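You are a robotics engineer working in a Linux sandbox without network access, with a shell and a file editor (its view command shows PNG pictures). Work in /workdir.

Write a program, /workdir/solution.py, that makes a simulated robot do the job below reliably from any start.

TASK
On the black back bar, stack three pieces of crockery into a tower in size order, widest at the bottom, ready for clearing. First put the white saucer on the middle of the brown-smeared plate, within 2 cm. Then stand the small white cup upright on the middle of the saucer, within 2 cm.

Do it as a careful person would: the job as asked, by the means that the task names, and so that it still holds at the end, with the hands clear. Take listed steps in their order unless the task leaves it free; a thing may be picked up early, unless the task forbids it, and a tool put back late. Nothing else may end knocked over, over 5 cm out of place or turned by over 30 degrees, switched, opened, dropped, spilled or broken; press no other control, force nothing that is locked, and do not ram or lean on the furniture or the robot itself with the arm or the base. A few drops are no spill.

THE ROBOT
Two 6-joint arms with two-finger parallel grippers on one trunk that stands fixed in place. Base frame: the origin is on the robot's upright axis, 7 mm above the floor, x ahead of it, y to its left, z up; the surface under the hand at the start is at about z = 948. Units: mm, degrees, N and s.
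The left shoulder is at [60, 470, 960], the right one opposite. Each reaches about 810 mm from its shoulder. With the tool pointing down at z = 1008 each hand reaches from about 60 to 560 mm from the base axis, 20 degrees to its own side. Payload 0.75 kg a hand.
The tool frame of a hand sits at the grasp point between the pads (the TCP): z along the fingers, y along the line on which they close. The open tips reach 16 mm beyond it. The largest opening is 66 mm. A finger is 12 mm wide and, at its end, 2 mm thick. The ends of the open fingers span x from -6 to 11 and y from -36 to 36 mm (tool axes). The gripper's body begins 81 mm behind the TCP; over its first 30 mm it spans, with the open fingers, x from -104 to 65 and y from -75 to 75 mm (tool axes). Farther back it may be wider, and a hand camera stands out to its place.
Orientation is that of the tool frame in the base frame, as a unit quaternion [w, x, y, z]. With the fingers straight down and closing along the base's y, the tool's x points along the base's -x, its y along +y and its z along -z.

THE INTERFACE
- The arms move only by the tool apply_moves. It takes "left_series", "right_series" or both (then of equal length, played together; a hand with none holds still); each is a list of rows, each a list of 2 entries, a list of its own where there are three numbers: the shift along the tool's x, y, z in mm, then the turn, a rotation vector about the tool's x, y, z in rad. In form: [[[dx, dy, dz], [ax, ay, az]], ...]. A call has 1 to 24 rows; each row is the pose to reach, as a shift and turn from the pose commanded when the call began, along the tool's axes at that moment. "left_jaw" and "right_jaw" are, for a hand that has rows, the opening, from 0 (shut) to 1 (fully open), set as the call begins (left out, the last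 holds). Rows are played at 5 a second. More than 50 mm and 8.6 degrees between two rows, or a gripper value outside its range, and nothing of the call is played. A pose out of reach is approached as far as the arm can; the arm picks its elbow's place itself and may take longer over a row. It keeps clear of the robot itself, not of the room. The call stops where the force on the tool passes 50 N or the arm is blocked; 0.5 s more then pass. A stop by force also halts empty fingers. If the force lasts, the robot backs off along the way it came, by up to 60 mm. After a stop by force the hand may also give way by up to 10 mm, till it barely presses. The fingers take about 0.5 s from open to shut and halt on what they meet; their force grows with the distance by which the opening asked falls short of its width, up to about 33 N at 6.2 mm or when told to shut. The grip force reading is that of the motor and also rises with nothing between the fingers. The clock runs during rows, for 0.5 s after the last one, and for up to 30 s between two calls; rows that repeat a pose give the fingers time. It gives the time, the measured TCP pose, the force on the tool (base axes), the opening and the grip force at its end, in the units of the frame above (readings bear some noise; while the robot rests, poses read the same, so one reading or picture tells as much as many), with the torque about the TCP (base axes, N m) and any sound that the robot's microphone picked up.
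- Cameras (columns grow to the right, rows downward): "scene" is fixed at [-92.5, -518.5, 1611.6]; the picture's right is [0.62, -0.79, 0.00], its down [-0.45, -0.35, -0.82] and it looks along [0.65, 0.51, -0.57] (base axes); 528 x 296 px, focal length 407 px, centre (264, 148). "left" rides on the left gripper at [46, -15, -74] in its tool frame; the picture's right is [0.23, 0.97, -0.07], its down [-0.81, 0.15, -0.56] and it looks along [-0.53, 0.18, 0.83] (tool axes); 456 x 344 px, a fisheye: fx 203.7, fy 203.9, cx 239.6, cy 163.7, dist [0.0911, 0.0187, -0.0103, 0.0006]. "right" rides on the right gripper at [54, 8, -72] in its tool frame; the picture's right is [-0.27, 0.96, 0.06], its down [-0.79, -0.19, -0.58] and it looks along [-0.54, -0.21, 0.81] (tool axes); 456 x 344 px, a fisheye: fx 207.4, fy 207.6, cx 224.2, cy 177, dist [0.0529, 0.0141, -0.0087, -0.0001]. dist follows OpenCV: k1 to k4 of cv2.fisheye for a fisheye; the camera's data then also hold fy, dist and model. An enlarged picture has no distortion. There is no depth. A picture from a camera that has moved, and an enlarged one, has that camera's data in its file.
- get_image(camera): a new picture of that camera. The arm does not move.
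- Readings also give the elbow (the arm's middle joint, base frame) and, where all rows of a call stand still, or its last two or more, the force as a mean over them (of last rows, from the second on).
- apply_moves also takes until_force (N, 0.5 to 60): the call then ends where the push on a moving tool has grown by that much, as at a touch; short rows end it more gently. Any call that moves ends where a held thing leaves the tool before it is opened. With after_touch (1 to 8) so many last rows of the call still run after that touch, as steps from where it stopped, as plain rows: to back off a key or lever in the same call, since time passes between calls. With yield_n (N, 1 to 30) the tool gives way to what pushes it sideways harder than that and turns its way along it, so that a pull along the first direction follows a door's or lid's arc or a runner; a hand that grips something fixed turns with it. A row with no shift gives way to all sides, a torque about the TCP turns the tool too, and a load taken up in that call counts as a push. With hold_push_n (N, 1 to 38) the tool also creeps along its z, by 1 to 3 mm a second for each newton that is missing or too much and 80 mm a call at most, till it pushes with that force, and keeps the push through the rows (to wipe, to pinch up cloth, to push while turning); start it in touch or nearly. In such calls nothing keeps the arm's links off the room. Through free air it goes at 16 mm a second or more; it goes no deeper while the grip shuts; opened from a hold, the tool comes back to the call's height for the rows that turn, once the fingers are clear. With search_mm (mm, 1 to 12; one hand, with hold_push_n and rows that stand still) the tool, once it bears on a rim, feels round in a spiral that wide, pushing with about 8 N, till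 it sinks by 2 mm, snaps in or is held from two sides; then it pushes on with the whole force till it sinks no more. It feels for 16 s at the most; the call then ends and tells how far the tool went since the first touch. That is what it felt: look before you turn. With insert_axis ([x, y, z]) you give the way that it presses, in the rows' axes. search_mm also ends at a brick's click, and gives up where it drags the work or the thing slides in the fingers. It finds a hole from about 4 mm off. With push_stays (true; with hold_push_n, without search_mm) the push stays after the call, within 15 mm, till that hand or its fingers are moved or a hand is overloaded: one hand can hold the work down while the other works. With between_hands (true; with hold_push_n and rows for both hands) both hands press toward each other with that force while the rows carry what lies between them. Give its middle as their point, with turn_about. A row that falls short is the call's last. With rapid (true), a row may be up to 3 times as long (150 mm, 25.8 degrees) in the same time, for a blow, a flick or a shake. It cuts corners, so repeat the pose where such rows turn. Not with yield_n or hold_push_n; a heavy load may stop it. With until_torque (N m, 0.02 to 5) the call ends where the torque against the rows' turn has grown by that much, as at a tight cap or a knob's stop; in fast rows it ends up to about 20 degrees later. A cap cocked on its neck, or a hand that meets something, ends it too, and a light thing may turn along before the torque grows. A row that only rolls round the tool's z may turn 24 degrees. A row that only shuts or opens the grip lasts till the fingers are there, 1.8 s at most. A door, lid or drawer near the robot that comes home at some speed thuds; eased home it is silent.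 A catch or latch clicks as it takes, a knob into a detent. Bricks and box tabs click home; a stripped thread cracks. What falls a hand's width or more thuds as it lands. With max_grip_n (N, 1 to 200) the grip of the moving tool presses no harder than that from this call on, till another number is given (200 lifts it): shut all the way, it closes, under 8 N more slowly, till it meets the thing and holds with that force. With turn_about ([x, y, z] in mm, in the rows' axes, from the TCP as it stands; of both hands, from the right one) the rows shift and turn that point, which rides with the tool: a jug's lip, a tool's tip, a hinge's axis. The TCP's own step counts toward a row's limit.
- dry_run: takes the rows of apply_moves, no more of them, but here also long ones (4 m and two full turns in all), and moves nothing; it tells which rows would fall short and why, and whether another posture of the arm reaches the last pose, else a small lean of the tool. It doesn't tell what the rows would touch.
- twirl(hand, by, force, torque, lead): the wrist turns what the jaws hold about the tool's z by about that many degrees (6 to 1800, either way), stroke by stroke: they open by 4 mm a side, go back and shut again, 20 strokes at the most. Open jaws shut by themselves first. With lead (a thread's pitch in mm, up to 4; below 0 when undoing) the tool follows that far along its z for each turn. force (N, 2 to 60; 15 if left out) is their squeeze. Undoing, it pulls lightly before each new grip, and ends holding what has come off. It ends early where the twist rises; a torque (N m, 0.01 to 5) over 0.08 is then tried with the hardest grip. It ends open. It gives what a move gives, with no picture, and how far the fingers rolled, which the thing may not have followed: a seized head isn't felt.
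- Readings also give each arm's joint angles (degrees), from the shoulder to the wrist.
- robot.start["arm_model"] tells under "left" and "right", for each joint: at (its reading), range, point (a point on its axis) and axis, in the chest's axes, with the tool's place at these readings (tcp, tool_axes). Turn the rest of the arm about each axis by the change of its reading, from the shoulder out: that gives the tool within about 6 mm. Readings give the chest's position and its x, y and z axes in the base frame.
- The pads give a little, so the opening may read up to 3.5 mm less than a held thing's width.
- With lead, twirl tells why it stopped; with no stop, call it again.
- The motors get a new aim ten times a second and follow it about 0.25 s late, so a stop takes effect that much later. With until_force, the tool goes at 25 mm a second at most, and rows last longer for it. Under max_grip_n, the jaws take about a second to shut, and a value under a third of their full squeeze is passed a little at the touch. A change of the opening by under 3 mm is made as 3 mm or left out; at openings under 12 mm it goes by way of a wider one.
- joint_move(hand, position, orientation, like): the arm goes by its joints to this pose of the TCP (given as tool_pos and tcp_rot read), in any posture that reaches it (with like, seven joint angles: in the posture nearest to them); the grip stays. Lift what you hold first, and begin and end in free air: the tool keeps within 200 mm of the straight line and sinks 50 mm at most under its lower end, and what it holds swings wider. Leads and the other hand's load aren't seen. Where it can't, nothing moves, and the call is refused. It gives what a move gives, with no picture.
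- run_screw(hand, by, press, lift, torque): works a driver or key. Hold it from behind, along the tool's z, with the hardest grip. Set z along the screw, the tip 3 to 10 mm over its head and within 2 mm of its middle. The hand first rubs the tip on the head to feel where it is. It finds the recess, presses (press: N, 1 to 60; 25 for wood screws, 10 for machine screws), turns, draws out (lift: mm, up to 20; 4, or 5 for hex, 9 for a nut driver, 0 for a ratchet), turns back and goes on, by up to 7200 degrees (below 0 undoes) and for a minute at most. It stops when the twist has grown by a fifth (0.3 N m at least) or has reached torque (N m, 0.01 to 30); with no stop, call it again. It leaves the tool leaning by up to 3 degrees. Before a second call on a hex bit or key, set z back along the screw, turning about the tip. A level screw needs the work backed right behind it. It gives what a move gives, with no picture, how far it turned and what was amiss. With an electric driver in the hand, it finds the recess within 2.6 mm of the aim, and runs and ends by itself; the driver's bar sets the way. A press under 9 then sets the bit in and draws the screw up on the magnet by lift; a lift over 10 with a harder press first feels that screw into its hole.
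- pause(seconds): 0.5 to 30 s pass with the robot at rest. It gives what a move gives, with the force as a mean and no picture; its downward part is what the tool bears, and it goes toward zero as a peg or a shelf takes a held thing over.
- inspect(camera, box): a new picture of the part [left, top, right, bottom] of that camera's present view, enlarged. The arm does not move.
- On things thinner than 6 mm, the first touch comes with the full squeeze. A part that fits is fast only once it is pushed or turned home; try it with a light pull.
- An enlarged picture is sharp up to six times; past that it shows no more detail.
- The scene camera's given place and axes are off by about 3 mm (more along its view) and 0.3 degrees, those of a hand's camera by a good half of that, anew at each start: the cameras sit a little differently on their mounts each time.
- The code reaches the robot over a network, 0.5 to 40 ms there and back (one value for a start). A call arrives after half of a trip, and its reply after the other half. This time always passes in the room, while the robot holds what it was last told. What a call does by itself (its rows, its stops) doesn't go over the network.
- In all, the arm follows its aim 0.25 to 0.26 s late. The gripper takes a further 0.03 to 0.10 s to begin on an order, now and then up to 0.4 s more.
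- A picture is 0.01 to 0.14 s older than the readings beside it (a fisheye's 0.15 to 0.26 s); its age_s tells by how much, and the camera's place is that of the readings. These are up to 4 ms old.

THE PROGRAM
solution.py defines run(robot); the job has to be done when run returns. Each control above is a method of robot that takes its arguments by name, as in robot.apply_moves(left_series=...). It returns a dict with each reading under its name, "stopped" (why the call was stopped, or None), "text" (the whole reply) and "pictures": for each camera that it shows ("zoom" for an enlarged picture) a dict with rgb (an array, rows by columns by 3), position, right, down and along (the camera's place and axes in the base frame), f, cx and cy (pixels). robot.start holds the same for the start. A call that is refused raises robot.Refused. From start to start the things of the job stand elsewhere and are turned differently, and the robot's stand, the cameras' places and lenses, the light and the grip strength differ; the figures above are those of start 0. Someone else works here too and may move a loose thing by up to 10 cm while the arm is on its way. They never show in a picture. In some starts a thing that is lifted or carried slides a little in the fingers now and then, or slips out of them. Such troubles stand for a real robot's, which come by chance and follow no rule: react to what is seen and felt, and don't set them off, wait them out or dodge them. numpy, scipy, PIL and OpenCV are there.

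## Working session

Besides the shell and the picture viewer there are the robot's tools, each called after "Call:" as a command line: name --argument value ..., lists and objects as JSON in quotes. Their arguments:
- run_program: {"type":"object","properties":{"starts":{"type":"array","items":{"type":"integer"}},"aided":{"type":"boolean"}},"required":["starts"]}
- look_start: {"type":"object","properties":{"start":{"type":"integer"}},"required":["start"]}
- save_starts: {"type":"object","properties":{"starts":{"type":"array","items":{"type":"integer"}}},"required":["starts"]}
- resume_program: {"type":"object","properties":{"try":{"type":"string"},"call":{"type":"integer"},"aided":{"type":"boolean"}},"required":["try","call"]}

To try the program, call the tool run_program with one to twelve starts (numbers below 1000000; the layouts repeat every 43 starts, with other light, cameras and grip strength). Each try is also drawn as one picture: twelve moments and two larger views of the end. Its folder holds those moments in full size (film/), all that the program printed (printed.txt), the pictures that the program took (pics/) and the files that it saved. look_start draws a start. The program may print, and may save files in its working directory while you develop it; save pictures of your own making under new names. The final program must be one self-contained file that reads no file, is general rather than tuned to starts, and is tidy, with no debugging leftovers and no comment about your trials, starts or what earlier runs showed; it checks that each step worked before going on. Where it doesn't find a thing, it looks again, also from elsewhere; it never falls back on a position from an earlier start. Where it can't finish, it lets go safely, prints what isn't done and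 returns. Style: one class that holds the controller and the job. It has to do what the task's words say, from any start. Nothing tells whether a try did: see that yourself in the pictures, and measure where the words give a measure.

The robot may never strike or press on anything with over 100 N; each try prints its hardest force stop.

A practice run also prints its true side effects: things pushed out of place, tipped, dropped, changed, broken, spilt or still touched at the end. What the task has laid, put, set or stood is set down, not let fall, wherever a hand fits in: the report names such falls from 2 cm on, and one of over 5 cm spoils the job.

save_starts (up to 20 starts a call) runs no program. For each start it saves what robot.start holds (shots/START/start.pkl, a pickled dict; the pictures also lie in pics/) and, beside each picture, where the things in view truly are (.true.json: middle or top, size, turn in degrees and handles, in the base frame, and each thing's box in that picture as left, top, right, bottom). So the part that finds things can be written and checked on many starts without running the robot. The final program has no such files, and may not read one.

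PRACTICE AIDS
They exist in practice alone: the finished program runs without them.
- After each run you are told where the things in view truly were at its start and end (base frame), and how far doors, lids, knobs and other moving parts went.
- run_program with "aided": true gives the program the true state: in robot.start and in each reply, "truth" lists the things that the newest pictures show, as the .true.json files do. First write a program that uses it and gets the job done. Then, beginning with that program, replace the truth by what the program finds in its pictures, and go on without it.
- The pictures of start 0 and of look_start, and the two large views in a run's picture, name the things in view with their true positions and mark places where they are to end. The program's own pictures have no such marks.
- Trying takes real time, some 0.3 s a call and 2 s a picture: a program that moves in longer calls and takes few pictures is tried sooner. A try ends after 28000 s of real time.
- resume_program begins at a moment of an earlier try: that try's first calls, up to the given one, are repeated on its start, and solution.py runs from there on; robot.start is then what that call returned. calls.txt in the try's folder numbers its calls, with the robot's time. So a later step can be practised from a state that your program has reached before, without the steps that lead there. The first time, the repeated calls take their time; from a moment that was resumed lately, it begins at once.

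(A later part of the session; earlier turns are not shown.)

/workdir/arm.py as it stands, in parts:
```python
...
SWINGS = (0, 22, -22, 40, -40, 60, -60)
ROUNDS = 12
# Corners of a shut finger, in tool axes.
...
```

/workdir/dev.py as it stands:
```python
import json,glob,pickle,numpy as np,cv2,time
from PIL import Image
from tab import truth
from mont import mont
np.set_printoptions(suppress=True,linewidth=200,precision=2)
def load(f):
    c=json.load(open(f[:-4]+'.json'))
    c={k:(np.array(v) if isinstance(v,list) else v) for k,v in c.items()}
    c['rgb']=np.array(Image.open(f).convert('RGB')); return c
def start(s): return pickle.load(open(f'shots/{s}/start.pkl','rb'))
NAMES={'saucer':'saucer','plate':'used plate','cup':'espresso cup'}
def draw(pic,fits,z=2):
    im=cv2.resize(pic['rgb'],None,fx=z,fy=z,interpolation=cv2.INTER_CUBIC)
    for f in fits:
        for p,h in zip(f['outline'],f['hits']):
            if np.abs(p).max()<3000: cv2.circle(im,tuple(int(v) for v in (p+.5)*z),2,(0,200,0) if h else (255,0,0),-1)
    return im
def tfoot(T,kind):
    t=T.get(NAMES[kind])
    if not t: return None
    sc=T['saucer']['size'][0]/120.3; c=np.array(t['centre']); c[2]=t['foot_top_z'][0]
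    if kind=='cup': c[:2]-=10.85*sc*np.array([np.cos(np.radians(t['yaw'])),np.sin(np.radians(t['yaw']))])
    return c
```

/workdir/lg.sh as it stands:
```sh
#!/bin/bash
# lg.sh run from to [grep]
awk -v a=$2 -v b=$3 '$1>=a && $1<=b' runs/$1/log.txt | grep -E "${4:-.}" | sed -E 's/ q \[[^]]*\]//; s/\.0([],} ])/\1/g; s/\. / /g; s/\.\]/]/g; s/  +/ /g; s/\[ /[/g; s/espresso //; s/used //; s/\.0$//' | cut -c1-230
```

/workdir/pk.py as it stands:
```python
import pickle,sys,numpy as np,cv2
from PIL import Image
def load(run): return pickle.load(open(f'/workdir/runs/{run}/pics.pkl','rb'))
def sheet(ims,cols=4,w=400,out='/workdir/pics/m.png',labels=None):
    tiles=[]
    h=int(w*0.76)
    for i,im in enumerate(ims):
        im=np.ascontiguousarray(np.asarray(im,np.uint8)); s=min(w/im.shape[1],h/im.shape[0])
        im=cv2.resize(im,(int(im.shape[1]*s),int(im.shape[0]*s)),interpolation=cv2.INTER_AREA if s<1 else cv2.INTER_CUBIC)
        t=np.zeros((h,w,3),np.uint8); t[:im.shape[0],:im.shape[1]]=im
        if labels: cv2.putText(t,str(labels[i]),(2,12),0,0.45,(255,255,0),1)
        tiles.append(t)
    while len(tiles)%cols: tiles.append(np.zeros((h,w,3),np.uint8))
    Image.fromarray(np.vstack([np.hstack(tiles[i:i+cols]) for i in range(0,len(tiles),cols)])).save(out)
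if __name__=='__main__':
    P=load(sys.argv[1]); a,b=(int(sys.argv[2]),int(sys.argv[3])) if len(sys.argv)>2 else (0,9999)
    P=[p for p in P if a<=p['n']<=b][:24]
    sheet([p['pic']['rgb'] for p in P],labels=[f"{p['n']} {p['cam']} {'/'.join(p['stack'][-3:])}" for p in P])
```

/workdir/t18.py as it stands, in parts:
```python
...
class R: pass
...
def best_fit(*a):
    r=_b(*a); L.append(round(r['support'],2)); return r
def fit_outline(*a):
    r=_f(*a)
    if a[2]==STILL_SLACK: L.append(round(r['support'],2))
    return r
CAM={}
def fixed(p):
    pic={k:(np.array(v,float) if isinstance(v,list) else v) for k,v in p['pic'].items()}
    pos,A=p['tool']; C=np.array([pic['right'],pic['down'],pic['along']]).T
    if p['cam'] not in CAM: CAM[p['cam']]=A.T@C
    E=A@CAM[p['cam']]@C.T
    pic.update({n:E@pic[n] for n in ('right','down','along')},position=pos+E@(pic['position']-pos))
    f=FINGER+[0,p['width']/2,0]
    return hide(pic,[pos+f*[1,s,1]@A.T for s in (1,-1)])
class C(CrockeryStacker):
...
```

Call:
run_program --starts '[8600,8601,8602,8603,8604,8605,8606,8607,8608,8609,8610,8611]'

```text
start 8600: the program ran to its end; ended at 156 s after 130 calls; force stops 0; side effects: none; picture: runs/033_start8600/film.png
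truly, at the start (base frame, mm): saucer middle [447.0, 145.0, 955.0], turned -34.0 degrees; used plate top [470.0, -234.0, 956.0], turned -35.0 degrees; espresso cup middle [696.0, -368.0, 976.0], turned 10.0 degrees; used plate middle [470.0, -234.0, 956.0], turned 145.0 degrees; roll drawer middle [434.0, -49.0, 805.0], slid to 67.3 (shut 0.0, open 374.0)
truly, at the end (base frame, mm): saucer middle [473.0, -235.0, 962.0], turned -66.0 degrees; used plate top [471.0, -233.0, 956.0], turned -35.0 degrees; espresso cup middle [480.0, -231.0, 990.0], turned 30.0 degrees; chicken pie middle [420.0, 675.0, 975.0], turned 5.0 degrees; pie plate middle [420.0, 675.0, 956.0], turned 5.0 degrees
truly, parts that move: roll drawer slides from 0 (shut) to 374 (open) mm: 67.3 at the start, 67.3 to 67.3 on the way, 67.3 at the end

start 8601: the program ran to its end; ended at 141 s after 117 calls; force stops 0; side effects: none; picture: runs/033_start8601/film.png
truly, at the start (base frame, mm): saucer middle [388.0, 208.0, 934.0], turned 130.0 degrees; used plate top [521.0, -93.0, 935.0], turned 47.0 degrees; espresso cup middle [532.0, -253.0, 955.0], turned -10.0 degrees; used plate middle [521.0, -93.0, 935.0], turned -133.0 degrees; roll drawer middle [498.0, 100.0, 787.0], slid to 0.0 (shut 0.0, open 366.0)
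truly, at the end (base frame, mm): saucer middle [527.0, -86.0, 941.0], turned 105.0 degrees; used plate top [522.0, -92.0, 935.0], turned 47.0 degrees; espresso cup middle [535.0, -81.0, 969.0], turned 5.0 degrees
truly, parts that move: roll drawer slides from 0 (shut) to 366 (open) mm: 0 at the start, 0 to 0 on the way, 0 at the end

start 8602: the program ran to its end; ended at 151 s after 128 calls; force stops 0; side effects: none; picture: runs/033_start8602/film.png
truly, at the start (base frame, mm): saucer middle [559.0, 239.0, 869.0], turned 153.0 degrees; used plate top [550.0, -22.0, 870.0], turned 26.0 degrees; espresso cup middle [626.0, -205.0, 888.0], turned 4.0 degrees; chicken pie middle [369.0, 761.0, 887.0], turned 0.0 degrees; pie plate middle [369.0, 761.0, 870.0], turned 0.0 degrees; used plate middle [550.0, -22.0, 870.0], turned -154.0 degrees; sausage roll middle [672.0, 715.0, 883.0], turned -3.0 degrees; microwave time dial middle [391.0, 1107.0, 1013.0], turned to -0.0 degrees (shut 0.0, open 330.0); savoury tray middle [672.0, 715.0, 869.0], turned -3.0 degrees; sausage roll middle [667.0, 626.0, 883.0], turned -3.0 degrees; microwave start button middle [400.0, 1086.0, 911.0], slid to -0.0 (shut 0.0, open 2.0); sausage roll middle [676.0, 803.0, 883.0], turned -3.0 degrees; roll drawer middle [380.0, 110.0, 734.0], slid to 0.0 (shut 0.0, open 337.0); microwave stop button middle [400.0, 1128.0, 911.0], slid to -0.0 (shut 0.0, open 2.0)
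truly, at the end (base frame, mm): saucer middle [553.0, -25.0, 876.0], turned 133.0 degrees; used plate top [549.0, -21.0, 870.0], turned 26.0 degrees; espresso cup middle [559.0, -21.0, 901.0], turned 18.0 degrees
truly, parts that move: microwave time dial turns from 0 (shut) to 330 (open) degrees: -0 at the start, -0 to -0 on the way, -0 at the end; microwave start button slides from 0 (shut) to 2 (open) mm: -0 at the start, -0 to -0 on the way, -0 at the end; roll drawer slides from 0 (shut) to 337 (open) mm: 0 at the start, 0 to 0 on the way, 0 at the end; microwave stop button slides from 0 (shut) to 2 (open) mm: -0 at the start, -0 to -0 on the way, -0 at the end
Looking again: the cup has been moved.

start 8603: the program ran to its end; ended at 162 s after 136 calls; force stops 0; side effects: none; picture: runs/033_start8603/film.png
truly, at the start (base frame, mm): saucer middle [492.0, 354.0, 851.0], turned 147.0 degrees; used plate top [408.0, 95.0, 851.0], turned 80.0 degrees; espresso cup middle [406.0, -174.0, 869.0], turned -12.0 degrees; used plate middle [408.0, 95.0, 852.0], turned -100.0 degrees; roll drawer middle [427.0, 56.0, 718.0], slid to 0.0 (shut 0.0, open 332.0)
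truly, at the end (base frame, mm): saucer middle [410.0, 95.0, 857.0], turned 107.0 degrees; used plate top [408.0, 95.0, 851.0], turned 80.0 degrees; espresso cup middle [420.0, 97.0, 882.0], turned 25.0 degrees
truly, parts that move: roll drawer slides from 0 (shut) to 332 (open) mm: 0 at the start, 0 to 0 on the way, 0 at the end
Looking again: the cup is not where it was.

start 8604: the program ran to its end; ended at 141 s after 117 calls; force stops 0; side effects: none; picture: runs/033_start8604/film.png
truly, at the start (base frame, mm): saucer middle [531.0, 366.0, 867.0], turned 59.0 degrees; used plate top [655.0, 149.0, 868.0], turned 81.0 degrees; espresso cup middle [503.0, -49.0, 886.0], turned 8.0 degrees; roll drawer middle [449.0, 278.0, 731.0], slid to 0.0 (shut 0.0, open 340.0)
truly, at the end (base frame, mm): saucer middle [659.0, 153.0, 873.0], turned 46.0 degrees; used plate top [653.0, 150.0, 868.0], turned 81.0 degrees; espresso cup middle [671.0, 160.0, 899.0], turned 28.0 degrees
truly, parts that move: roll drawer slides from 0 (shut) to 340 (open) mm: 0 at the start, 0 to 0 on the way, 0 at the end

start 8605: the program ran to its end; ended at 179 s after 148 calls; force stops 0; side effects: none; picture: runs/033_start8605/film.png
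truly, at the start (base frame, mm): saucer middle [638.0, 564.0, 963.0], turned 77.0 degrees; used plate top [602.0, 289.0, 964.0], turned 72.0 degrees; espresso cup middle [706.0, 123.0, 984.0], turned -13.0 degrees; roll drawer middle [455.0, 575.0, 812.0], slid to 63.3 (shut 0.0, open 376.0); used plate middle [602.0, 289.0, 964.0], turned -108.0 degrees
truly, at the end (base frame, mm): saucer middle [591.0, 294.0, 970.0], turned 49.0 degrees; used plate top [602.0, 289.0, 964.0], turned 72.0 degrees; espresso cup middle [600.0, 294.0, 999.0], turned 1.0 degrees; used plate middle [602.0, 289.0, 964.0], turned -108.0 degrees; roll drawer middle [455.0, 575.0, 812.0], slid to 63.3 (shut 0.0, open 376.0)
truly, parts that move: roll drawer slides from 0 (shut) to 376 (open) mm: 63.3 at the start, 63.3 to 63.3 on the way, 63.3 at the end

start 8606: the program ran to its end; ended at 150 s after 121 calls; force stops 0; side effects: none; picture: runs/033_start8606/film.png
truly, at the start (base frame, mm): saucer middle [475.0, 264.0, 848.0], turned 137.0 degrees; used plate top [520.0, 19.0, 849.0], turned 22.0 degrees; espresso cup middle [370.0, -168.0, 867.0], turned -10.0 degrees; used plate middle [520.0, 19.0, 849.0], turned -158.0 degrees; sponge middle [664.0, 281.0, 858.0]; roll drawer middle [445.0, 120.0, 717.0], slid to 39.2 (shut 0.0, open 327.0)
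truly, at the end (base frame, mm): saucer middle [522.0, 20.0, 855.0], turned 114.0 degrees; used plate top [520.0, 20.0, 849.0], turned 22.0 degrees; espresso cup middle [531.0, 21.0, 879.0], turned 0.0 degrees
truly, parts that move: roll drawer slides from 0 (shut) to 327 (open) mm: 39.2 at the start, 39.2 to 39.2 on the way, 39.2 at the end
Looking again: the cup has been moved.

start 8607: the program ran to its end; ended at 271 s after 181 calls; force stops 0; side effects: none; picture: runs/033_start8607/film.png
truly, at the start (base frame, mm): saucer middle [421.0, 137.0, 926.0], turned 24.0 degrees; used plate top [523.0, -139.0, 927.0], turned 55.0 degrees; espresso cup middle [712.0, -130.0, 947.0], turned 6.0 degrees; used plate middle [523.0, -139.0, 927.0], turned -125.0 degrees; roll drawer middle [437.0, 237.0, 781.0], slid to 61.1 (shut 0.0, open 362.0)
truly, at the end (base frame, mm): saucer middle [526.0, -133.0, 933.0], turned -8.0 degrees; used plate top [523.0, -139.0, 927.0], turned 55.0 degrees; espresso cup middle [792.0, -189.0, 947.0], turned 6.0 degrees
truly, parts that move: roll drawer slides from 0 (shut) to 362 (open) mm: 61.1 at the start, 61.1 to 61.1 on the way, 61.1 at the end
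Looking again: the cup has been moved.
Looking again: the cup has been moved.
Looking again: the cup is not where it was.
Looking again: the cup has been moved.
Looking again: the cup is not where it was.
Looking again: the cup has been moved.
Looking again: the cup is not where it was.
Looking again: the cup has been moved.
Looking again: the cup has been moved.
Looking again: the cup is not where it was.
Looking again: the cup is not where it was.
Not done: the cup is not seen on the middle of the saucer.

start 8608: the program ran to its end; ended at 149 s after 119 calls; force stops 0; side effects: none; picture: runs/033_start8608/film.png
truly, at the start (base frame, mm): saucer middle [469.0, 191.0, 836.0], turned 105.0 degrees; used plate top [607.0, -60.0, 836.0], turned 68.0 degrees; espresso cup middle [507.0, -215.0, 854.0], turned -15.0 degrees; roll drawer middle [375.0, 46.0, 705.0], slid to 47.4 (shut 0.0, open 325.0); used plate middle [607.0, -60.0, 836.0], turned -112.0 degrees
truly, at the end (base frame, mm): saucer middle [608.0, -59.0, 842.0], turned 94.0 degrees; used plate top [606.0, -59.0, 836.0], turned 68.0 degrees; espresso cup middle [616.0, -61.0, 867.0], turned -14.0 degrees
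truly, parts that move: roll drawer slides from 0 (shut) to 325 (open) mm: 47.4 at the start, 47.4 to 47.4 on the way, 47.4 at the end
Looking again: the cup has been moved.

start 8609: the program ran to its end; ended at 253 s after 219 calls; force stops 0; side effects: none; picture: runs/033_start8609/film.png
truly, at the start (base frame, mm): saucer middle [384.0, 420.0, 884.0], turned -22.0 degrees; used plate top [443.0, 208.0, 885.0], turned -164.0 degrees; espresso cup middle [437.0, -74.0, 904.0], turned 21.0 degrees; used plate middle [443.0, 208.0, 885.0], turned 16.0 degrees; roll drawer middle [399.0, 159.0, 747.0], slid to 0.0 (shut 0.0, open 342.0)
truly, at the end (base frame, mm): saucer middle [447.0, 199.0, 891.0], turned -8.0 degrees; used plate top [445.0, 202.0, 885.0], turned -164.0 degrees; espresso cup middle [454.0, 197.0, 917.0], turned -2.0 degrees; used plate middle [445.0, 202.0, 885.0], turned 16.0 degrees; sausage roll middle [595.0, 650.0, 898.0], turned 12.0 degrees; sponge middle [642.0, 510.0, 894.0]
truly, parts that move: roll drawer slides from 0 (shut) to 342 (open) mm: 0 at the start, 0 to 0 on the way, 0 at the end
Looking again: the cup is not where it was.

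start 8610: the program ran to its end; ended at 147 s after 125 calls; force stops 0; side effects: none; picture: runs/033_start8610/film.png
truly, at the start (base frame, mm): saucer middle [360.0, 278.0, 930.0], turned 167.0 degrees; used plate top [486.0, -52.0, 931.0], turned 74.0 degrees; espresso cup middle [509.0, -288.0, 951.0], turned 23.0 degrees; used plate middle [486.0, -52.0, 931.0], turned -106.0 degrees; roll drawer middle [420.0, 110.0, 785.0], slid to 61.0 (shut 0.0, open 362.0)
truly, at the end (base frame, mm): saucer middle [485.0, -54.0, 937.0], turned 157.0 degrees; used plate top [485.0, -51.0, 931.0], turned 74.0 degrees; espresso cup middle [490.0, -45.0, 965.0], turned 51.0 degrees; chicken pie middle [402.0, 810.0, 949.0], turned 5.0 degrees; pie plate middle [402.0, 810.0, 931.0], turned 5.0 degrees; used plate middle [485.0, -51.0, 931.0], turned -106.0 degrees
truly, parts that move: roll drawer slides from 0 (shut) to 362 (open) mm: 61 at the start, 61 to 61 on the way, 61 at the end
Looking again: the cup has been moved.

start 8611: the program ran to its end; ended at 145 s after 120 calls; force stops 0; side effects: none; picture: runs/033_start8611/film.png
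truly, at the start (base frame, mm): saucer middle [501.0, 322.0, 882.0], turned 35.0 degrees; used plate top [414.0, 17.0, 883.0], turned 168.0 degrees; espresso cup middle [585.0, 16.0, 902.0], turned 2.0 degrees; used plate middle [414.0, 17.0, 883.0], turned -12.0 degrees; roll drawer middle [388.0, 172.0, 745.0], slid to 27.0 (shut 0.0, open 342.0)
truly, at the end (base frame, mm): saucer middle [418.0, 14.0, 889.0], turned -1.0 degrees; used plate top [414.0, 17.0, 883.0], turned 168.0 degrees; espresso cup middle [430.0, 16.0, 915.0], turned 12.0 degrees
truly, parts that move: roll drawer slides from 0 (shut) to 342 (open) mm: 27 at the start, 27 to 27 on the way, 27 at the end
```

View /workdir/runs/033_start8607/film.png

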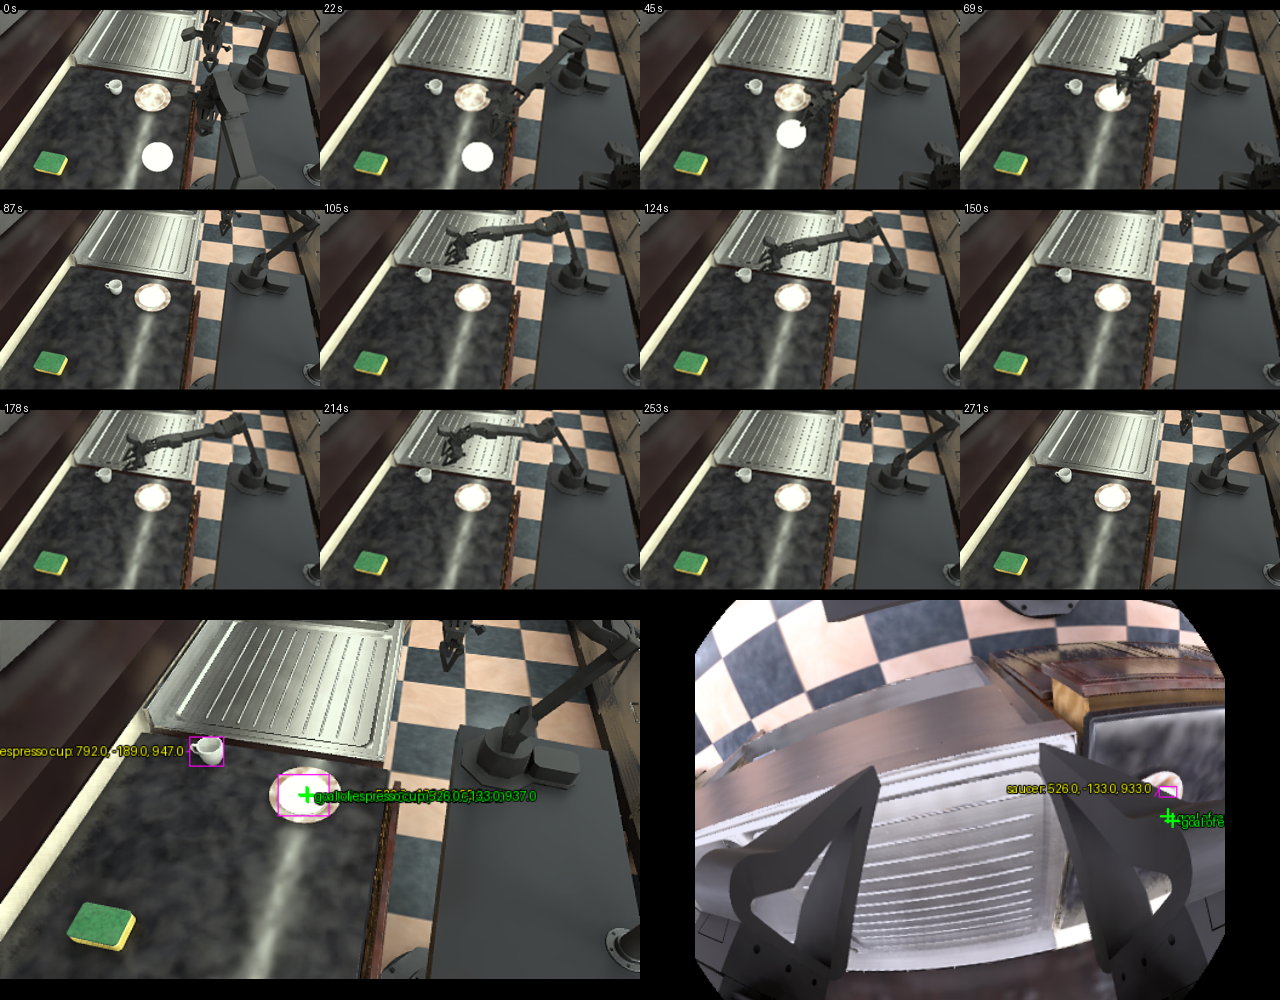

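```bash
cd /workdir && sed -n 65,181p runs/033_start8607/calls.txt | awk '{printf "%s %s; ", $1, $4}'; echo; ls runs/033_start8607/pics | grep png | tr '\n' ' '; cat dbg.py; cat sh.py; cat ed.py
```

```text
65 apply_moves; 66 apply_moves; 67 apply_moves; 68 apply_moves; 69 apply_moves; 70 apply_moves; 71 get_image; 72 inspect; 73 inspect; 74 apply_moves; 75 get_image; 76 apply_moves; 77 get_image; 78 apply_moves; 79 get_image; 80 inspect; 81 inspect; 82 apply_moves; 83 get_image; 84 apply_moves; 85 get_image; 86 apply_moves; 87 apply_moves; 88 apply_moves; 89 get_image; 90 inspect; 91 inspect; 92 apply_moves; 93 get_image; 94 apply_moves; 95 get_image; 96 apply_moves; 97 apply_moves; 98 apply_moves; 99 get_image; 100 inspect; 101 inspect; 102 apply_moves; 103 get_image; 104 apply_moves; 105 get_image; 106 apply_moves; 107 apply_moves; 108 apply_moves; 109 get_image; 110 inspect; 111 inspect; 112 apply_moves; 113 get_image; 114 apply_moves; 115 get_image; 116 apply_moves; 117 apply_moves; 118 apply_moves; 119 get_image; 120 inspect; 121 inspect; 122 apply_moves; 123 get_image; 124 apply_moves; 125 get_image; 126 apply_moves; 127 apply_moves; 128 apply_moves; 129 get_image; 130 inspect; 131 inspect; 132 apply_moves; 133 get_image; 134 apply_moves; 135 get_image; 136 apply_moves; 137 apply_moves; 138 apply_moves; 139 get_image; 140 inspect; 141 inspect; 142 apply_moves; 143 get_image; 144 apply_moves; 145 get_image; 146 apply_moves; 147 apply_moves; 148 apply_moves; 149 get_image; 150 inspect; 151 inspect; 152 apply_moves; 153 get_image; 154 apply_moves; 155 get_image; 156 apply_moves; 157 apply_moves; 158 apply_moves; 159 get_image; 160 inspect; 161 inspect; 162 apply_moves; 163 get_image; 164 apply_moves; 165 get_image; 166 apply_moves; 167 apply_moves; 168 apply_moves;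 169 get_image; 170 inspect; 171 inspect; 172 apply_moves; 173 get_image; 174 apply_moves; 175 get_image; 176 apply_moves; 177 apply_moves; 178 apply_moves; 179 get_image; 180 inspect; 181 inspect; 
000_left.png 000_right.png 000_scene.png 006_scene.png 007_zoom.png 008_zoom.png 009_zoom.png 010_zoom.png 015_right.png 019_right.png 021_right.png 039_right.png 041_right.png 044_right.png 046_right.png 048_right.png 051_right.png 053_right.png 055_right.png 056_right.png 058_right.png 061_right.png 085_scene.png 086_zoom.png 087_zoom.png 090_right.png 092_right.png 095_scene.png 096_zoom.png 097_zoom.png 100_right.png 102_right.png 107_scene.png 108_zoom.png 109_zoom.png 111_right.png 114_right.png 119_scene.png 120_zoom.png 121_zoom.png 123_right.png 126_right.png 131_scene.png 132_zoom.png 133_zoom.png 135_right.png 137_right.png 142_scene.png 143_zoom.png 144_zoom.png 146_right.png 148_right.png 153_scene.png 154_zoom.png 155_zoom.png 157_right.png 159_right.png 164_scene.png 165_zoom.png 166_zoom.png 168_right.png 170_right.png 175_scene.png 176_zoom.png 177_zoom.png 179_right.png 181_right.png 186_scene.png 187_zoom.png 188_zoom.png 190_right.png 192_right.png 197_scene.png 198_zoom.png 199_zoom.png 201_right.png 203_right.png 208_scene.png 209_zoom.png 210_zoom.png 

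import json as _json
class _Spy:
    def __init__(s,r):
        s.r=r; s.start=r.start; s.Refused=r.Refused; s.T={}; s.log=open('log.txt','w'); s.n=0; s.pics=[]; s.note(r.start)
    def w(s,*a): print(s.n,*a,file=s.log,flush=True)
    def note(s,o):
        for t in o.get('truth') or []:
            if 'centre' in t and t['name'] in ('saucer','used plate','espresso cup'):
                v=(t['centre'],t['tilt'],t['yaw'])
                if s.T.get(t['name'],{}).get('v')!=v: s.w('   TRUE',t['name'],*v)
                s.T[t['name']]=dict(t,v=v)
    def __getattr__(s,name):
        def f(**k):
            o=getattr(s.r,name)(**k); s.n+=1; s.note(o)
            if name=='apply_moves' and (o['stopped'] or not o['text'].startswith('time')): s.w('TEXT',o['text'].split('time:')[0][:400],o['stopped'])
            for c,p in o.get('pictures',{}).items():
                s.pics.append(dict(n=s.n,cam=k.get('camera'),zoom=c=='zoom',pic=dict(p),T=dict(s.T),stack=[x.name for x in __import__('traceback').extract_stack()[4:-1]]))
            return o
        return f
_LAST={}
def _wrap(f,key):
    def g(*a,**k):
        r=f(*a,**k); _LAST[key]=round(float(r['support']),2); return r
    return g
fit_outline=_wrap(fit_outline,'sup'); best_fit=_wrap(best_fit,'best')
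class _D(CrockeryStacker):
    def move(s,h,pose,*a,**k):
        d=super().move(h,pose,*a,**k); p,R=s.tool(h); o=s.now
        s.robot.w(' mv',h[0],pose.round(0),'e',(p-pose[:3]).round(1),'q',np.round(o[h+'_joint angles'][4:]),'F',np.round(o[h+'_wrist_force']),'w',o[h+'_grip_width']); return d
    def jaws(s,h,*a,**k):
        d=super().jaws(h,*a,**k); s.robot.w(' jaws',a[0],s.now[h+'_grip_width']); return d
    def plan(s,*a,**k):
        r=super().plan(*a,**k); s.robot.w('PLAN',a[0]['kind'],r and {k:v for k,v in r.items() if k!='hold'}); return r
    def survey(s):
        super().survey(); s.robot.w('SURVEY level',round(s.level or 0,1),'scale',round(s.scale or 0,3),'handle',s.handle and round(s.handle),{k:v['foot'].round().tolist() for k,v in s.where.items()},{k:v.round().tolist() for k,v in s.tower.items()})
    def track(s,h,piece,*a,**k):
        try: r=super().track(h,piece,*a,**k)
        finally: s.robot.pics[-1].update(guess={x:piece[x] for x in ('kind','foot','axis','scale')},args=a)
        s.robot.w('track',r['kind'],r['foot'].round(1),'skew',np.degrees(Rotation.from_matrix(s.skew[h]).as_rotvec()).round(1),'sup',_LAST.get('sup')); return r
    def picture(s,c,*a,**k):
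        r=super().picture(c,*a,**k); s.robot.pics[-1].update(scale=s.scale,level=s.level,hold=s.load and s.load['hold'])
        if c!='scene': s.robot.pics[-1].update(tool=s.tool(c),width=s.now[c+'_grip_width'])
        return r
    def check_hold(s):
        h=s.load['hold']; super().check_hold(); r=s.load['hold']; d=np.linalg.norm(r['foot']-h['foot'])>5
        s.robot.w('hold',r['foot'].round(1),r['axis'].round(2),_LAST.get('best'),'SLID' if d else ''); return d
    def look_closely(s,h,piece):
        try: r=super().look_closely(h,piece)
        finally: s.robot.pics[-1].update(guess={x:piece[x] for x in ('kind','foot','axis','scale')}); s.robot.w('closely sup',_LAST.get('best'))
        s.robot.w('track close',r['kind'],r['foot'].round(1),np.degrees(r['axis'][:2]).round(1)); return r
    def touch_down(s,*a,**k):
        r=super().touch_down(*a,**k); s.robot.w('touch',round(r,1)); return r
def run(robot):
    np.set_printoptions(suppress=True,linewidth=200,legacy='1.25')
    spy=_Spy(robot)
    import builtins,pickle
    def pr(*a,**k):
        builtins.print(*a,**k)
        if 'file' not in k: spy.w('PRINT',*a)
    _D.run.__globals__['print']=pr
    try: _HOOK(spy).run()
    finally: pickle.dump(spy.pics,open('pics.pkl','wb'))
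_HOOK=_D
import pk,sys
ims=[];lab=[]
for a in sys.argv[3:]:
    run,ns=a.split(':'); ns=[int(n) for n in ns.split(',')]
    for p in pk.load(run.replace('_','_start')):
        if p['n'] in ns: ims.append(p['pic']['rgb']); lab.append(f"{run} {p['n']}")
pk.sheet(ims,cols=int(sys.argv[1]),w=int(sys.argv[2]),labels=lab)
import re
def sub(s,a,b):
    assert s.count(a)>=1,a
    return s.replace(a,b)
def method(s,name,new):
    m=re.search(r'    def '+name+r'\(.*?(?=\n    (def |@|# ----)|\n\ndef run)',s,re.S); assert m,name
    return s[:m.start()]+new.strip('\n')+('\n' if new.strip() else '')+s[m.end()+(0 if new.strip() else 1):]
```

```bash
cd /workdir && cat > pn.py <<'E'
import pk,sys,glob,numpy as np
from PIL import Image
ims=[];lab=[]
for a in sys.argv[3:]:
    run,ns=a.split(':')
    for n in ns.split(','):
        for f in glob.glob(f"runs/{run.replace('_','_start')}/pics/{int(n):03d}_*.png"):
            ims.append(np.array(Image.open(f).convert('RGB'))); lab.append(f.split('/')[-1])
pk.sheet(ims,cols=int(sys.argv[1]),w=int(sys.argv[2]),labels=lab)
E
python3 pn.py 3 520 033_8607:100,102,111,114,123,126; cat runs/033_start8607/pics/102_right.json
```

```text
{"position": [621.6, -241.7, 990.3], "right": [-0.2929, 0.954, 0.064], "down": [-0.1085, -0.0997, 0.9891], "along": [0.9499, 0.2828, 0.1327], "f": 226.9, "cx": 221.8, "cy": 177.0, "fy": 227.1, "dist": [0.0084, 0.0145, -0.009, -0.0003], "model": "fisheye", "age_s": 0.199}
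```

View /workdir/pics/m.png

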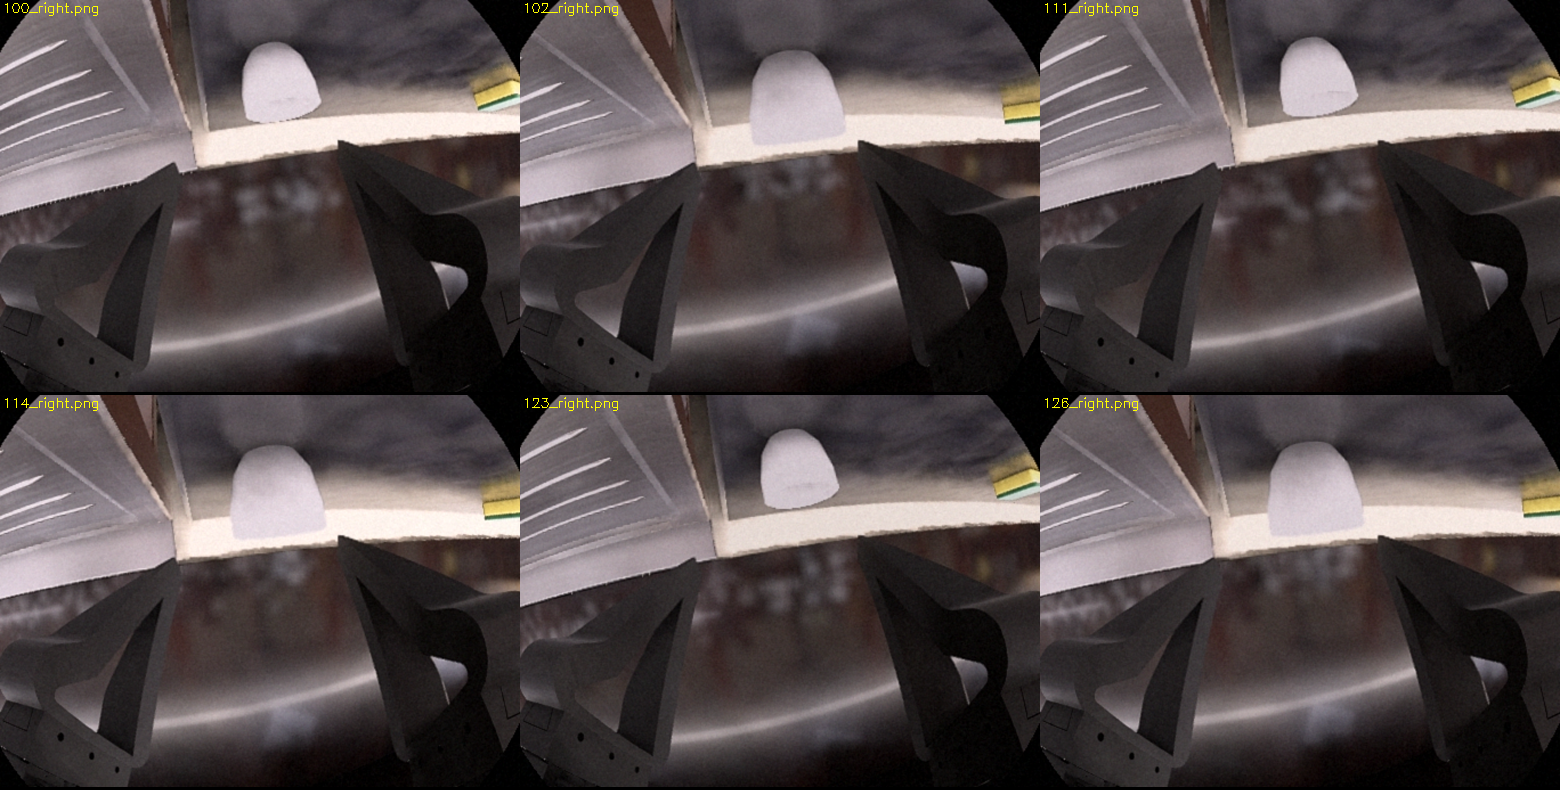

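```bash
cd /workdir && cat vis.py arm.py job.py dbg.py > solution.py && sed -i 's/^ROUNDS = 12/ROUNDS = 3/' solution.py && ls t3*.py && cat t35.py && cat t34.py | head -50
```

```text
t3.py
t30.py
t31.py
t32.py
t33.py
t34.py
t35.py
import glob,re,numpy as np,sys
np.set_printoptions(suppress=True,precision=1,linewidth=200)
num=lambda s:np.array([float(x) for x in re.findall(r'-?[\d.]+',s)])
A=[]
for f in sorted(sum([glob.glob(f'runs/{a}_start*/log.txt') for a in sys.argv[1:]],[])):
    st=0; c=None
    for l in open(f):
        if 'TRUE espresso' in l:
            c=num(l.split('cup')[1])
            if st: mt=max(mt,c[3])
        if ' touch ' in l: t=float(l.split()[-1])
        if 'jaws 66' in l and c is not None: st=1; c0=c; mt=0
        if 'SURVEY' in l:
            sc=float(l.split()[5])
            if st: A.append([t-14*sc,c0[2]-c[2],np.linalg.norm((c-c0)[:2]),c0[3],mt,sc]); st=0
A=np.array(A); print(len(A)); print(np.percentile(A,[0,5,50,90,97,100],axis=0))
from t18 import *
rng=np.random.default_rng(1); A=[]
for run in sorted(sum([glob.glob('runs/'+a+'*') for a in sys.argv[1:]],[])):
    r=R(); r.start=start(0); c=C(r); CAM.clear(); c.gauged=True
    for p in pk.load(os.path.basename(run)):
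        if 'tool' in p and not p['zoom']: fixed(p)
        if 'carry_to_plate' in p['stack'] and 'track' in p['stack']:
            c.p=p; c.scale=p['scale']; c.load=dict(hand=p['cam'],hold=p['hold']); o=[]
            for sh in (0,18,30,80):
                a=rng.uniform(0,7); g=moved(p['guess'],sh*np.array([np.cos(a),np.sin(a),0]))
                try: o.append(c.track(p['cam'],g,CARRY_SLACK,20,.33)['foot'][:2])
                except Setback: o.append(np.full(2,np.nan))
            e=np.linalg.norm(np.array(o)-o[0],axis=1); A.append(e)
            if not e.max()<6: print(run,p['n'],p['hold']['kind'],o[0]-p['guess']['foot'][:2],e)
print(len(A))
```

Call:
resume_program --try "033_start8607" --call 78 --aided true

```text
start 8607: the program crashed; ended at 99 s after 0 calls; force stops 0; side effects: none; picture: runs/034_start8607/film.png
truly, at the start (base frame, mm): saucer middle [421.0, 137.0, 926.0], turned 24.0 degrees; used plate top [523.0, -139.0, 927.0], turned 55.0 degrees; espresso cup middle [712.0, -130.0, 947.0], turned 6.0 degrees; used plate middle [523.0, -139.0, 927.0], turned -125.0 degrees; roll drawer middle [437.0, 237.0, 781.0], slid to 61.1 (shut 0.0, open 362.0)
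truly, at the end (base frame, mm): saucer middle [526.0, -133.0, 933.0], turned -8.0 degrees; used plate top [523.0, -139.0, 927.0], turned 55.0 degrees; espresso cup middle [792.0, -189.0, 947.0], turned 6.0 degrees
truly, parts that move: roll drawer slides from 0 (shut) to 362 (open) mm: 61.1 at the start, 61.1 to 61.1 on the way, 61.1 at the end
Traceback (most recent call last):
  File "solution.py", line 1332, in run
    try: _HOOK(spy).run()
         ~~~~~^^^^^
  File "solution.py", line 397, in __init__
    self.eye = np.array(robot.start["pictures"]["scene"]["position"], float)
                        ~~~~~~~~~~~~~~~~~~~~~~~^^^^^^^^^
KeyError: 'scene'
```

Call:
resume_program --try "033_start8607" --call 79 --aided true

```text
start 8607: the program ran to its end; ended at 166 s after 42 calls; force stops 0; side effects: none; picture: runs/035_start8607/film.png
truly, at the start (base frame, mm): saucer middle [421.0, 137.0, 926.0], turned 24.0 degrees; used plate top [523.0, -139.0, 927.0], turned 55.0 degrees; espresso cup middle [712.0, -130.0, 947.0], turned 6.0 degrees; used plate middle [523.0, -139.0, 927.0], turned -125.0 degrees; roll drawer middle [437.0, 237.0, 781.0], slid to 61.1 (shut 0.0, open 362.0)
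truly, at the end (base frame, mm): saucer middle [526.0, -133.0, 933.0], turned -8.0 degrees; used plate top [523.0, -139.0, 927.0], turned 55.0 degrees; espresso cup middle [792.0, -189.0, 947.0], turned 6.0 degrees
truly, parts that move: roll drawer slides from 0 (shut) to 362 (open) mm: 61.1 at the start, 61.1 to 61.1 on the way, 61.1 at the end
Looking again: the cup is not where it was.
Looking again: the cup has been moved.
Looking again: the cup has been moved.
Not done: the cup is not seen on the middle of the saucer.
```

```bash
cd /workdir && cat t18.py; ls runs | tail -2; ./lg.sh 035_start8607 0 100 .
```

```text
import pk,sys,numpy as np,time,glob,os
np.set_printoptions(suppress=True,precision=2,linewidth=200)
exec(open('vis.py').read()+open('arm.py').read()+open('job.py').read())
from dev import start
class R: pass
L=[]
_f=fit_outline;_b=best_fit
def best_fit(*a):
    r=_b(*a); L.append(round(r['support'],2)); return r
def fit_outline(*a):
    r=_f(*a)
    if a[2]==STILL_SLACK: L.append(round(r['support'],2))
    return r
CAM={}
def fixed(p):
    pic={k:(np.array(v,float) if isinstance(v,list) else v) for k,v in p['pic'].items()}
    pos,A=p['tool']; C=np.array([pic['right'],pic['down'],pic['along']]).T
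    if p['cam'] not in CAM: CAM[p['cam']]=A.T@C
    E=A@CAM[p['cam']]@C.T
    pic.update({n:E@pic[n] for n in ('right','down','along')},position=pos+E@(pic['position']-pos))
    f=FINGER+[0,p['width']/2,0]
    return hide(pic,[pos+f*[1,s,1]@A.T for s in (1,-1)])
class C(CrockeryStacker):
    def tool(s,h): return s.p['tool']
    def holds(s): return True
    def picture(s,h): return fixed(s.p)
if __name__=='__main__':
  for run in sorted(sum([glob.glob('runs/'+a+'*') for a in sys.argv[1:]],[])):
    r=R(); r.start=start(0); c=C(r); CAM.clear(); new=True
    for p in pk.load(os.path.basename(run)):
        if 'tool' in p and not p['zoom']: fixed(p)
        if 'close_in' in p['stack']: new=True
        if 'check_hold' in p['stack']:
            if new: c.load=dict(hand=p['cam'],hold=p['hold']); new=False
            c.p=p; c.scale=p['scale']; L.clear(); s=c.check_hold(); h=c.load['hold']
            T=p['T']['saucer' if h['kind']=='saucer' else 'espresso cup']; tilt=np.degrees(np.arccos(c.in_room(0,h)['axis'][2]))
            if len(L)>1 or abs(tilt-T['tilt'])>5: print(run[5:],p['n'],h['kind'],[float(x) for x in L],h['foot'].round(),round(tilt),T['tilt'],'SLID' if s else '')
034_start8607
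035_start8607
0 TRUE saucer [526, -133, 933] 0 -8
0 TRUE cup [792, -189, 947] 0 6
3 mv l [60 260 1130 0 0 0] e [0.1 -0.6 -2.6] F [1 -11 10] w 66
7 SURVEY level 919.2 scale 0.987 handle 5 {'plate': [528, -139, 919], 'cup': [787, -192, 919], 'saucer': [531, -134, 926]} {'saucer': [3, 6, 7]}
7 PLAN cup {'hand': 'right', 'tilt': 66, 'swing': 0, 'effort': 83.52997457830304}
8 TRUE plate [523, -139, 927] 0 -125
8 mv r [677 -234 1041 52 -0 0] e [-1.1 -0.1 -5.9] F [-20 -9 -4] w 65.7
9 mv r [677 -234 1041 52 -0 0] e [-1.4 -0.3 0.2] F [-0 -1 -9] w 65.7
10 track cup [779.1 -183.6 920.3] skew [0 -0.1 5.2] sup 1
11 mv r [706 -213 998 59 0 0] e [0.5 0.3 -1.1] F [-13 -5 1] w 65.7
12 PRINT Looking again: the cup is not where it was.
13 mv l [270 470 1130 0 0 0] e [-0.4 0.1 -0.1] F [4 -2 -6] w 66
14 mv r [686 -221 1011 59 0 0] e [-0.2 -0.2 -5.6] F [24 9 0] w 65.7
15 mv r [686 -221 1049 45 0 0] e [0.4 0.9 -3 ] F [-28 -13 -9] w 65.7
16 mv r [270 -470 1130 0 0 0] e [0.5 0.8 1 ] F [2 2 -9] w 65.7
20 SURVEY level 919.2 scale 0.987 handle 5 {'plate': [528, -139, 919], 'cup': [787, -192, 919], 'saucer': [531, -134, 926]} {'saucer': [3, 6, 7]}
20 PLAN cup {'hand': 'right', 'tilt': 66, 'swing': 0, 'effort': 95.51273064516863}
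21 mv r [677 -234 1041 52 -0 0] e [1.2 0.1 -1.6] F [-21 -8 -5] w 65.7
22 track cup [780.1 -183.4 921.2] skew [0 -0.6 4.9] sup 1
23 mv r [707 -213 999 59 -0 0] e [-0 -0.6 -1.5] F [-21 -8 0] w 65.7
24 track cup [693.5 -264.9 934.6] skew [0 -1.5 4.8] sup 0.35
24 PRINT Looking again: the cup has been moved.
25 mv r [687 -221 1011 59 -0 0] e [-0.1 0.3 -2.3] F [23 9 0] w 65.7
26 mv r [687 -221 1049 45 -0 0] e [0.2 1.5 -0.7] F [-29 -12 -10] w 65.7
27 mv r [270 -470 1130 0 0 0] e [-0.9 0.4 -2.4] F [-0 1 -10] w 65.7
31 SURVEY level 919.3 scale 0.987 handle 5 {'plate': [528, -139, 919], 'cup': [787, -192, 919], 'saucer': [531, -134, 926]} {'saucer': [3, 6, 7]}
31 PLAN cup {'hand': 'right', 'tilt': 66, 'swing': 0, 'effort': 107.45971579903608}
32 mv r [677 -234 1041 52 -0 0] e [-1.8 -0.8 2.3] F [-20 -8 -4] w 65.7
33 track cup [778.8 -183.8 920.6] skew [0 -0.1 4.6] sup 1
34 mv r [706 -213 998 59 -0 0] e [0.8 -2.3 0.6] F [-21 -8 -1] w 65.7
35 track cup [664.4 -199.7 934.8] skew [0.1 -1.6 2.8] sup 0.1
35 PRINT Looking again: the cup has been moved.
36 mv r [686 -221 1011 59 -0 0] e [0.3 0.7 -3.2] F [24 8 1] w 65.7
37 mv r [686 -221 1049 45 -0 0] e [0.9 1.6 -0.3] F [-28 -11 -10] w 65.7
38 mv r [270 -470 1130 0 0 0] e [0.5 -0.5 1 ] F [1 2 -9] w 65.7
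42 SURVEY level 919.3 scale 0.988 handle 5 {'plate': [528, -139, 919], 'cup': [787, -192, 919], 'saucer': [531, -133, 926]} {'saucer': [3, 6, 7]}
42 PRINT Not done: the cup is not seen on the middle of the saucer.
```

```bash
cd /workdir && cat > t36.py <<'E'
from t18 import *
A=[]
for run in sorted(sum([glob.glob('runs/'+a+'*') for a in sys.argv[1:]],[])):
    if not os.path.exists(run+'/pics.pkl'): continue
    r=R(); r.start=start(0); c=C(r); CAM.clear(); c.gauged=True
    for p in pk.load(os.path.basename(run)):
        if 'tool' in p and not p['zoom']: fixed(p)
        if 'close_in' in p['stack'] and 'track' in p['stack'] and 'guess' in p:
            pic=fixed(p); g=dict(p['guess'],scale=p['scale']); slack,reach=p['args'][:2]
            a=fit_outline(pic,g,slack,reach)
            if a['support']<0.8:
                t=time.time()
                b=best_fit(pic,[g,a],slack)
                b2=fit_outline(pic,g,slack,reach/2,True)
                b3=fit_outline(pic,g,slack,reach/3)
                print(run[5:],p['n'],g['kind'],reach,*[(round(float(x['support']),2),(x['foot']-g['foot']).round().tolist()) for x in (a,b,b2,b3)])
E
python3 t36.py 035 032 027 026
```

```text
026_start4310 80 cup 14 (0.03, [2.0, 4.0, 6.0]) (0.17, [-2.0, 5.0, 0.0]) (0.12, [3.0, -1.0, 2.0]) (0.01, [-0.0, -0.0, -0.0])
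026_start4311 84 cup 14 (0.04, [4.0, -5.0, 1.0]) (0.24, [-7.0, -9.0, 7.0]) (0.18, [-3.0, 4.0, 2.0]) (0.06, [4.0, -6.0, 2.0])
026_start4315 14 saucer 14 (0.05, [7.0, 5.0, 7.0]) (0.09, [2.0, 1.0, -1.0]) (0.09, [2.0, 1.0, -1.0]) (0.04, [-0.0, 2.0, 1.0])
026_start4316 77 cup 14 (0.04, [-3.0, 12.0, 6.0]) (0.18, [-5.0, -4.0, -5.0]) (0.18, [-4.0, -4.0, -5.0]) (0.0, [0.0, 0.0, 0.0])
026_start4316 87 cup 14 (0.71, [3.0, -3.0, -1.0]) (1.0, [3.0, -3.0, -1.0]) (1.0, [2.0, -3.0, -1.0]) (0.69, [3.0, -3.0, -1.0])
026_start4317 75 saucer 22 (0.14, [-9.0, -1.0, 1.0]) (0.2, [4.0, 7.0, -3.0]) (0.23, [4.0, 7.0, -3.0]) (0.15, [-8.0, 3.0, 2.0])
026_start4317 139 saucer 14 (0.04, [-2.0, 2.0, 1.0]) (0.0, [0.0, 0.0, 0.0]) (0.04, [0.0, 0.0, 0.0]) (0.02, [-3.0, 1.0, 1.0])
026_start4317 150 saucer 22 (0.08, [-3.0, -4.0, -3.0]) (0.18, [-1.0, -8.0, 4.0]) (0.18, [1.0, -5.0, -3.0]) (0.12, [-1.0, 1.0, -1.0])
026_start4320 76 cup 14 (0.11, [0.0, -4.0, 8.0]) (0.21, [3.0, -5.0, 10.0]) (0.21, [-3.0, -1.0, -3.0]) (0.08, [0.0, -0.0, 1.0])
027_start4317 69 cup 14 (0.03, [2.0, 7.0, 5.0]) (0.18, [5.0, 1.0, 9.0]) (0.11, [-1.0, -4.0, -2.0]) (0.0, [0.0, 0.0, 0.0])
027_start4321 86 cup 14 (0.62, [4.0, 7.0, 2.0]) (0.64, [3.0, 7.0, 2.0]) (0.64, [4.0, 7.0, 2.0]) (0.62, [4.0, 7.0, 2.0])
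027_start4322 72 cup 14 (0.15, [-4.0, 1.0, 1.0]) (0.31, [-2.0, 5.0, -3.0]) (0.22, [-4.0, 1.0, -2.0]) (0.15, [-4.0, 1.0, 1.0])
027_start4326 86 cup 14 (0.08, [-6.0, 10.0, -9.0]) (0.22, [-6.0, -7.0, -1.0]) (0.19, [-3.0, -8.0, -1.0]) (0.01, [0.0, -2.0, -2.0])
027_start4327 91 cup 14 (0.01, [0.0, -0.0, -0.0]) (0.24, [7.0, -2.0, 1.0]) (0.25, [7.0, -2.0, 1.0]) (0.0, [0.0, 0.0, 0.0])
027_start4327 101 cup 14 (0.67, [-1.0, 2.0, 1.0]) (0.67, [-1.0, 2.0, 1.0]) (0.67, [-1.0, 2.0, 1.0]) (0.67, [-1.0, 2.0, 1.0])
027_start4330 70 cup 14 (0.01, [-3.0, 3.0, -0.0]) (0.12, [0.0, -3.0, 4.0]) (0.11, [3.0, -3.0, 3.0]) (0.01, [-1.0, 1.0, 1.0])
032_start4321 84 cup 14 (0.31, [-14.0, 11.0, 14.0]) (0.62, [4.0, 7.0, 1.0]) (0.62, [4.0, 7.0, 1.0]) (0.62, [4.0, 7.0, 1.0])
032_start4341 15 saucer 14 (0.02, [0.0, -0.0, 0.0]) (0.12, [-1.0, -6.0, -1.0]) (0.12, [-2.0, -5.0, -0.0]) (0.02, [0.0, -0.0, 0.0])
035_start8607 12 cup 14 (0.39, [-15.0, 3.0, 8.0]) (0.97, [-2.0, 8.0, -1.0]) (0.99, [-2.0, 8.0, -1.0]) (0.38, [-16.0, 2.0, 8.0])
035_start8607 24 cup 14 (0.35, [-17.0, 2.0, 9.0]) (0.99, [-1.0, 8.0, -1.0]) (0.99, [-2.0, 8.0, -1.0]) (0.57, [-2.0, 7.0, -1.0])
035_start8607 35 cup 14 (0.41, [-17.0, 1.0, 9.0]) (0.94, [-1.0, 8.0, -1.0]) (0.99, [-1.0, 8.0, -1.0]) (0.57, [-2.0, 7.0, -0.0])
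```

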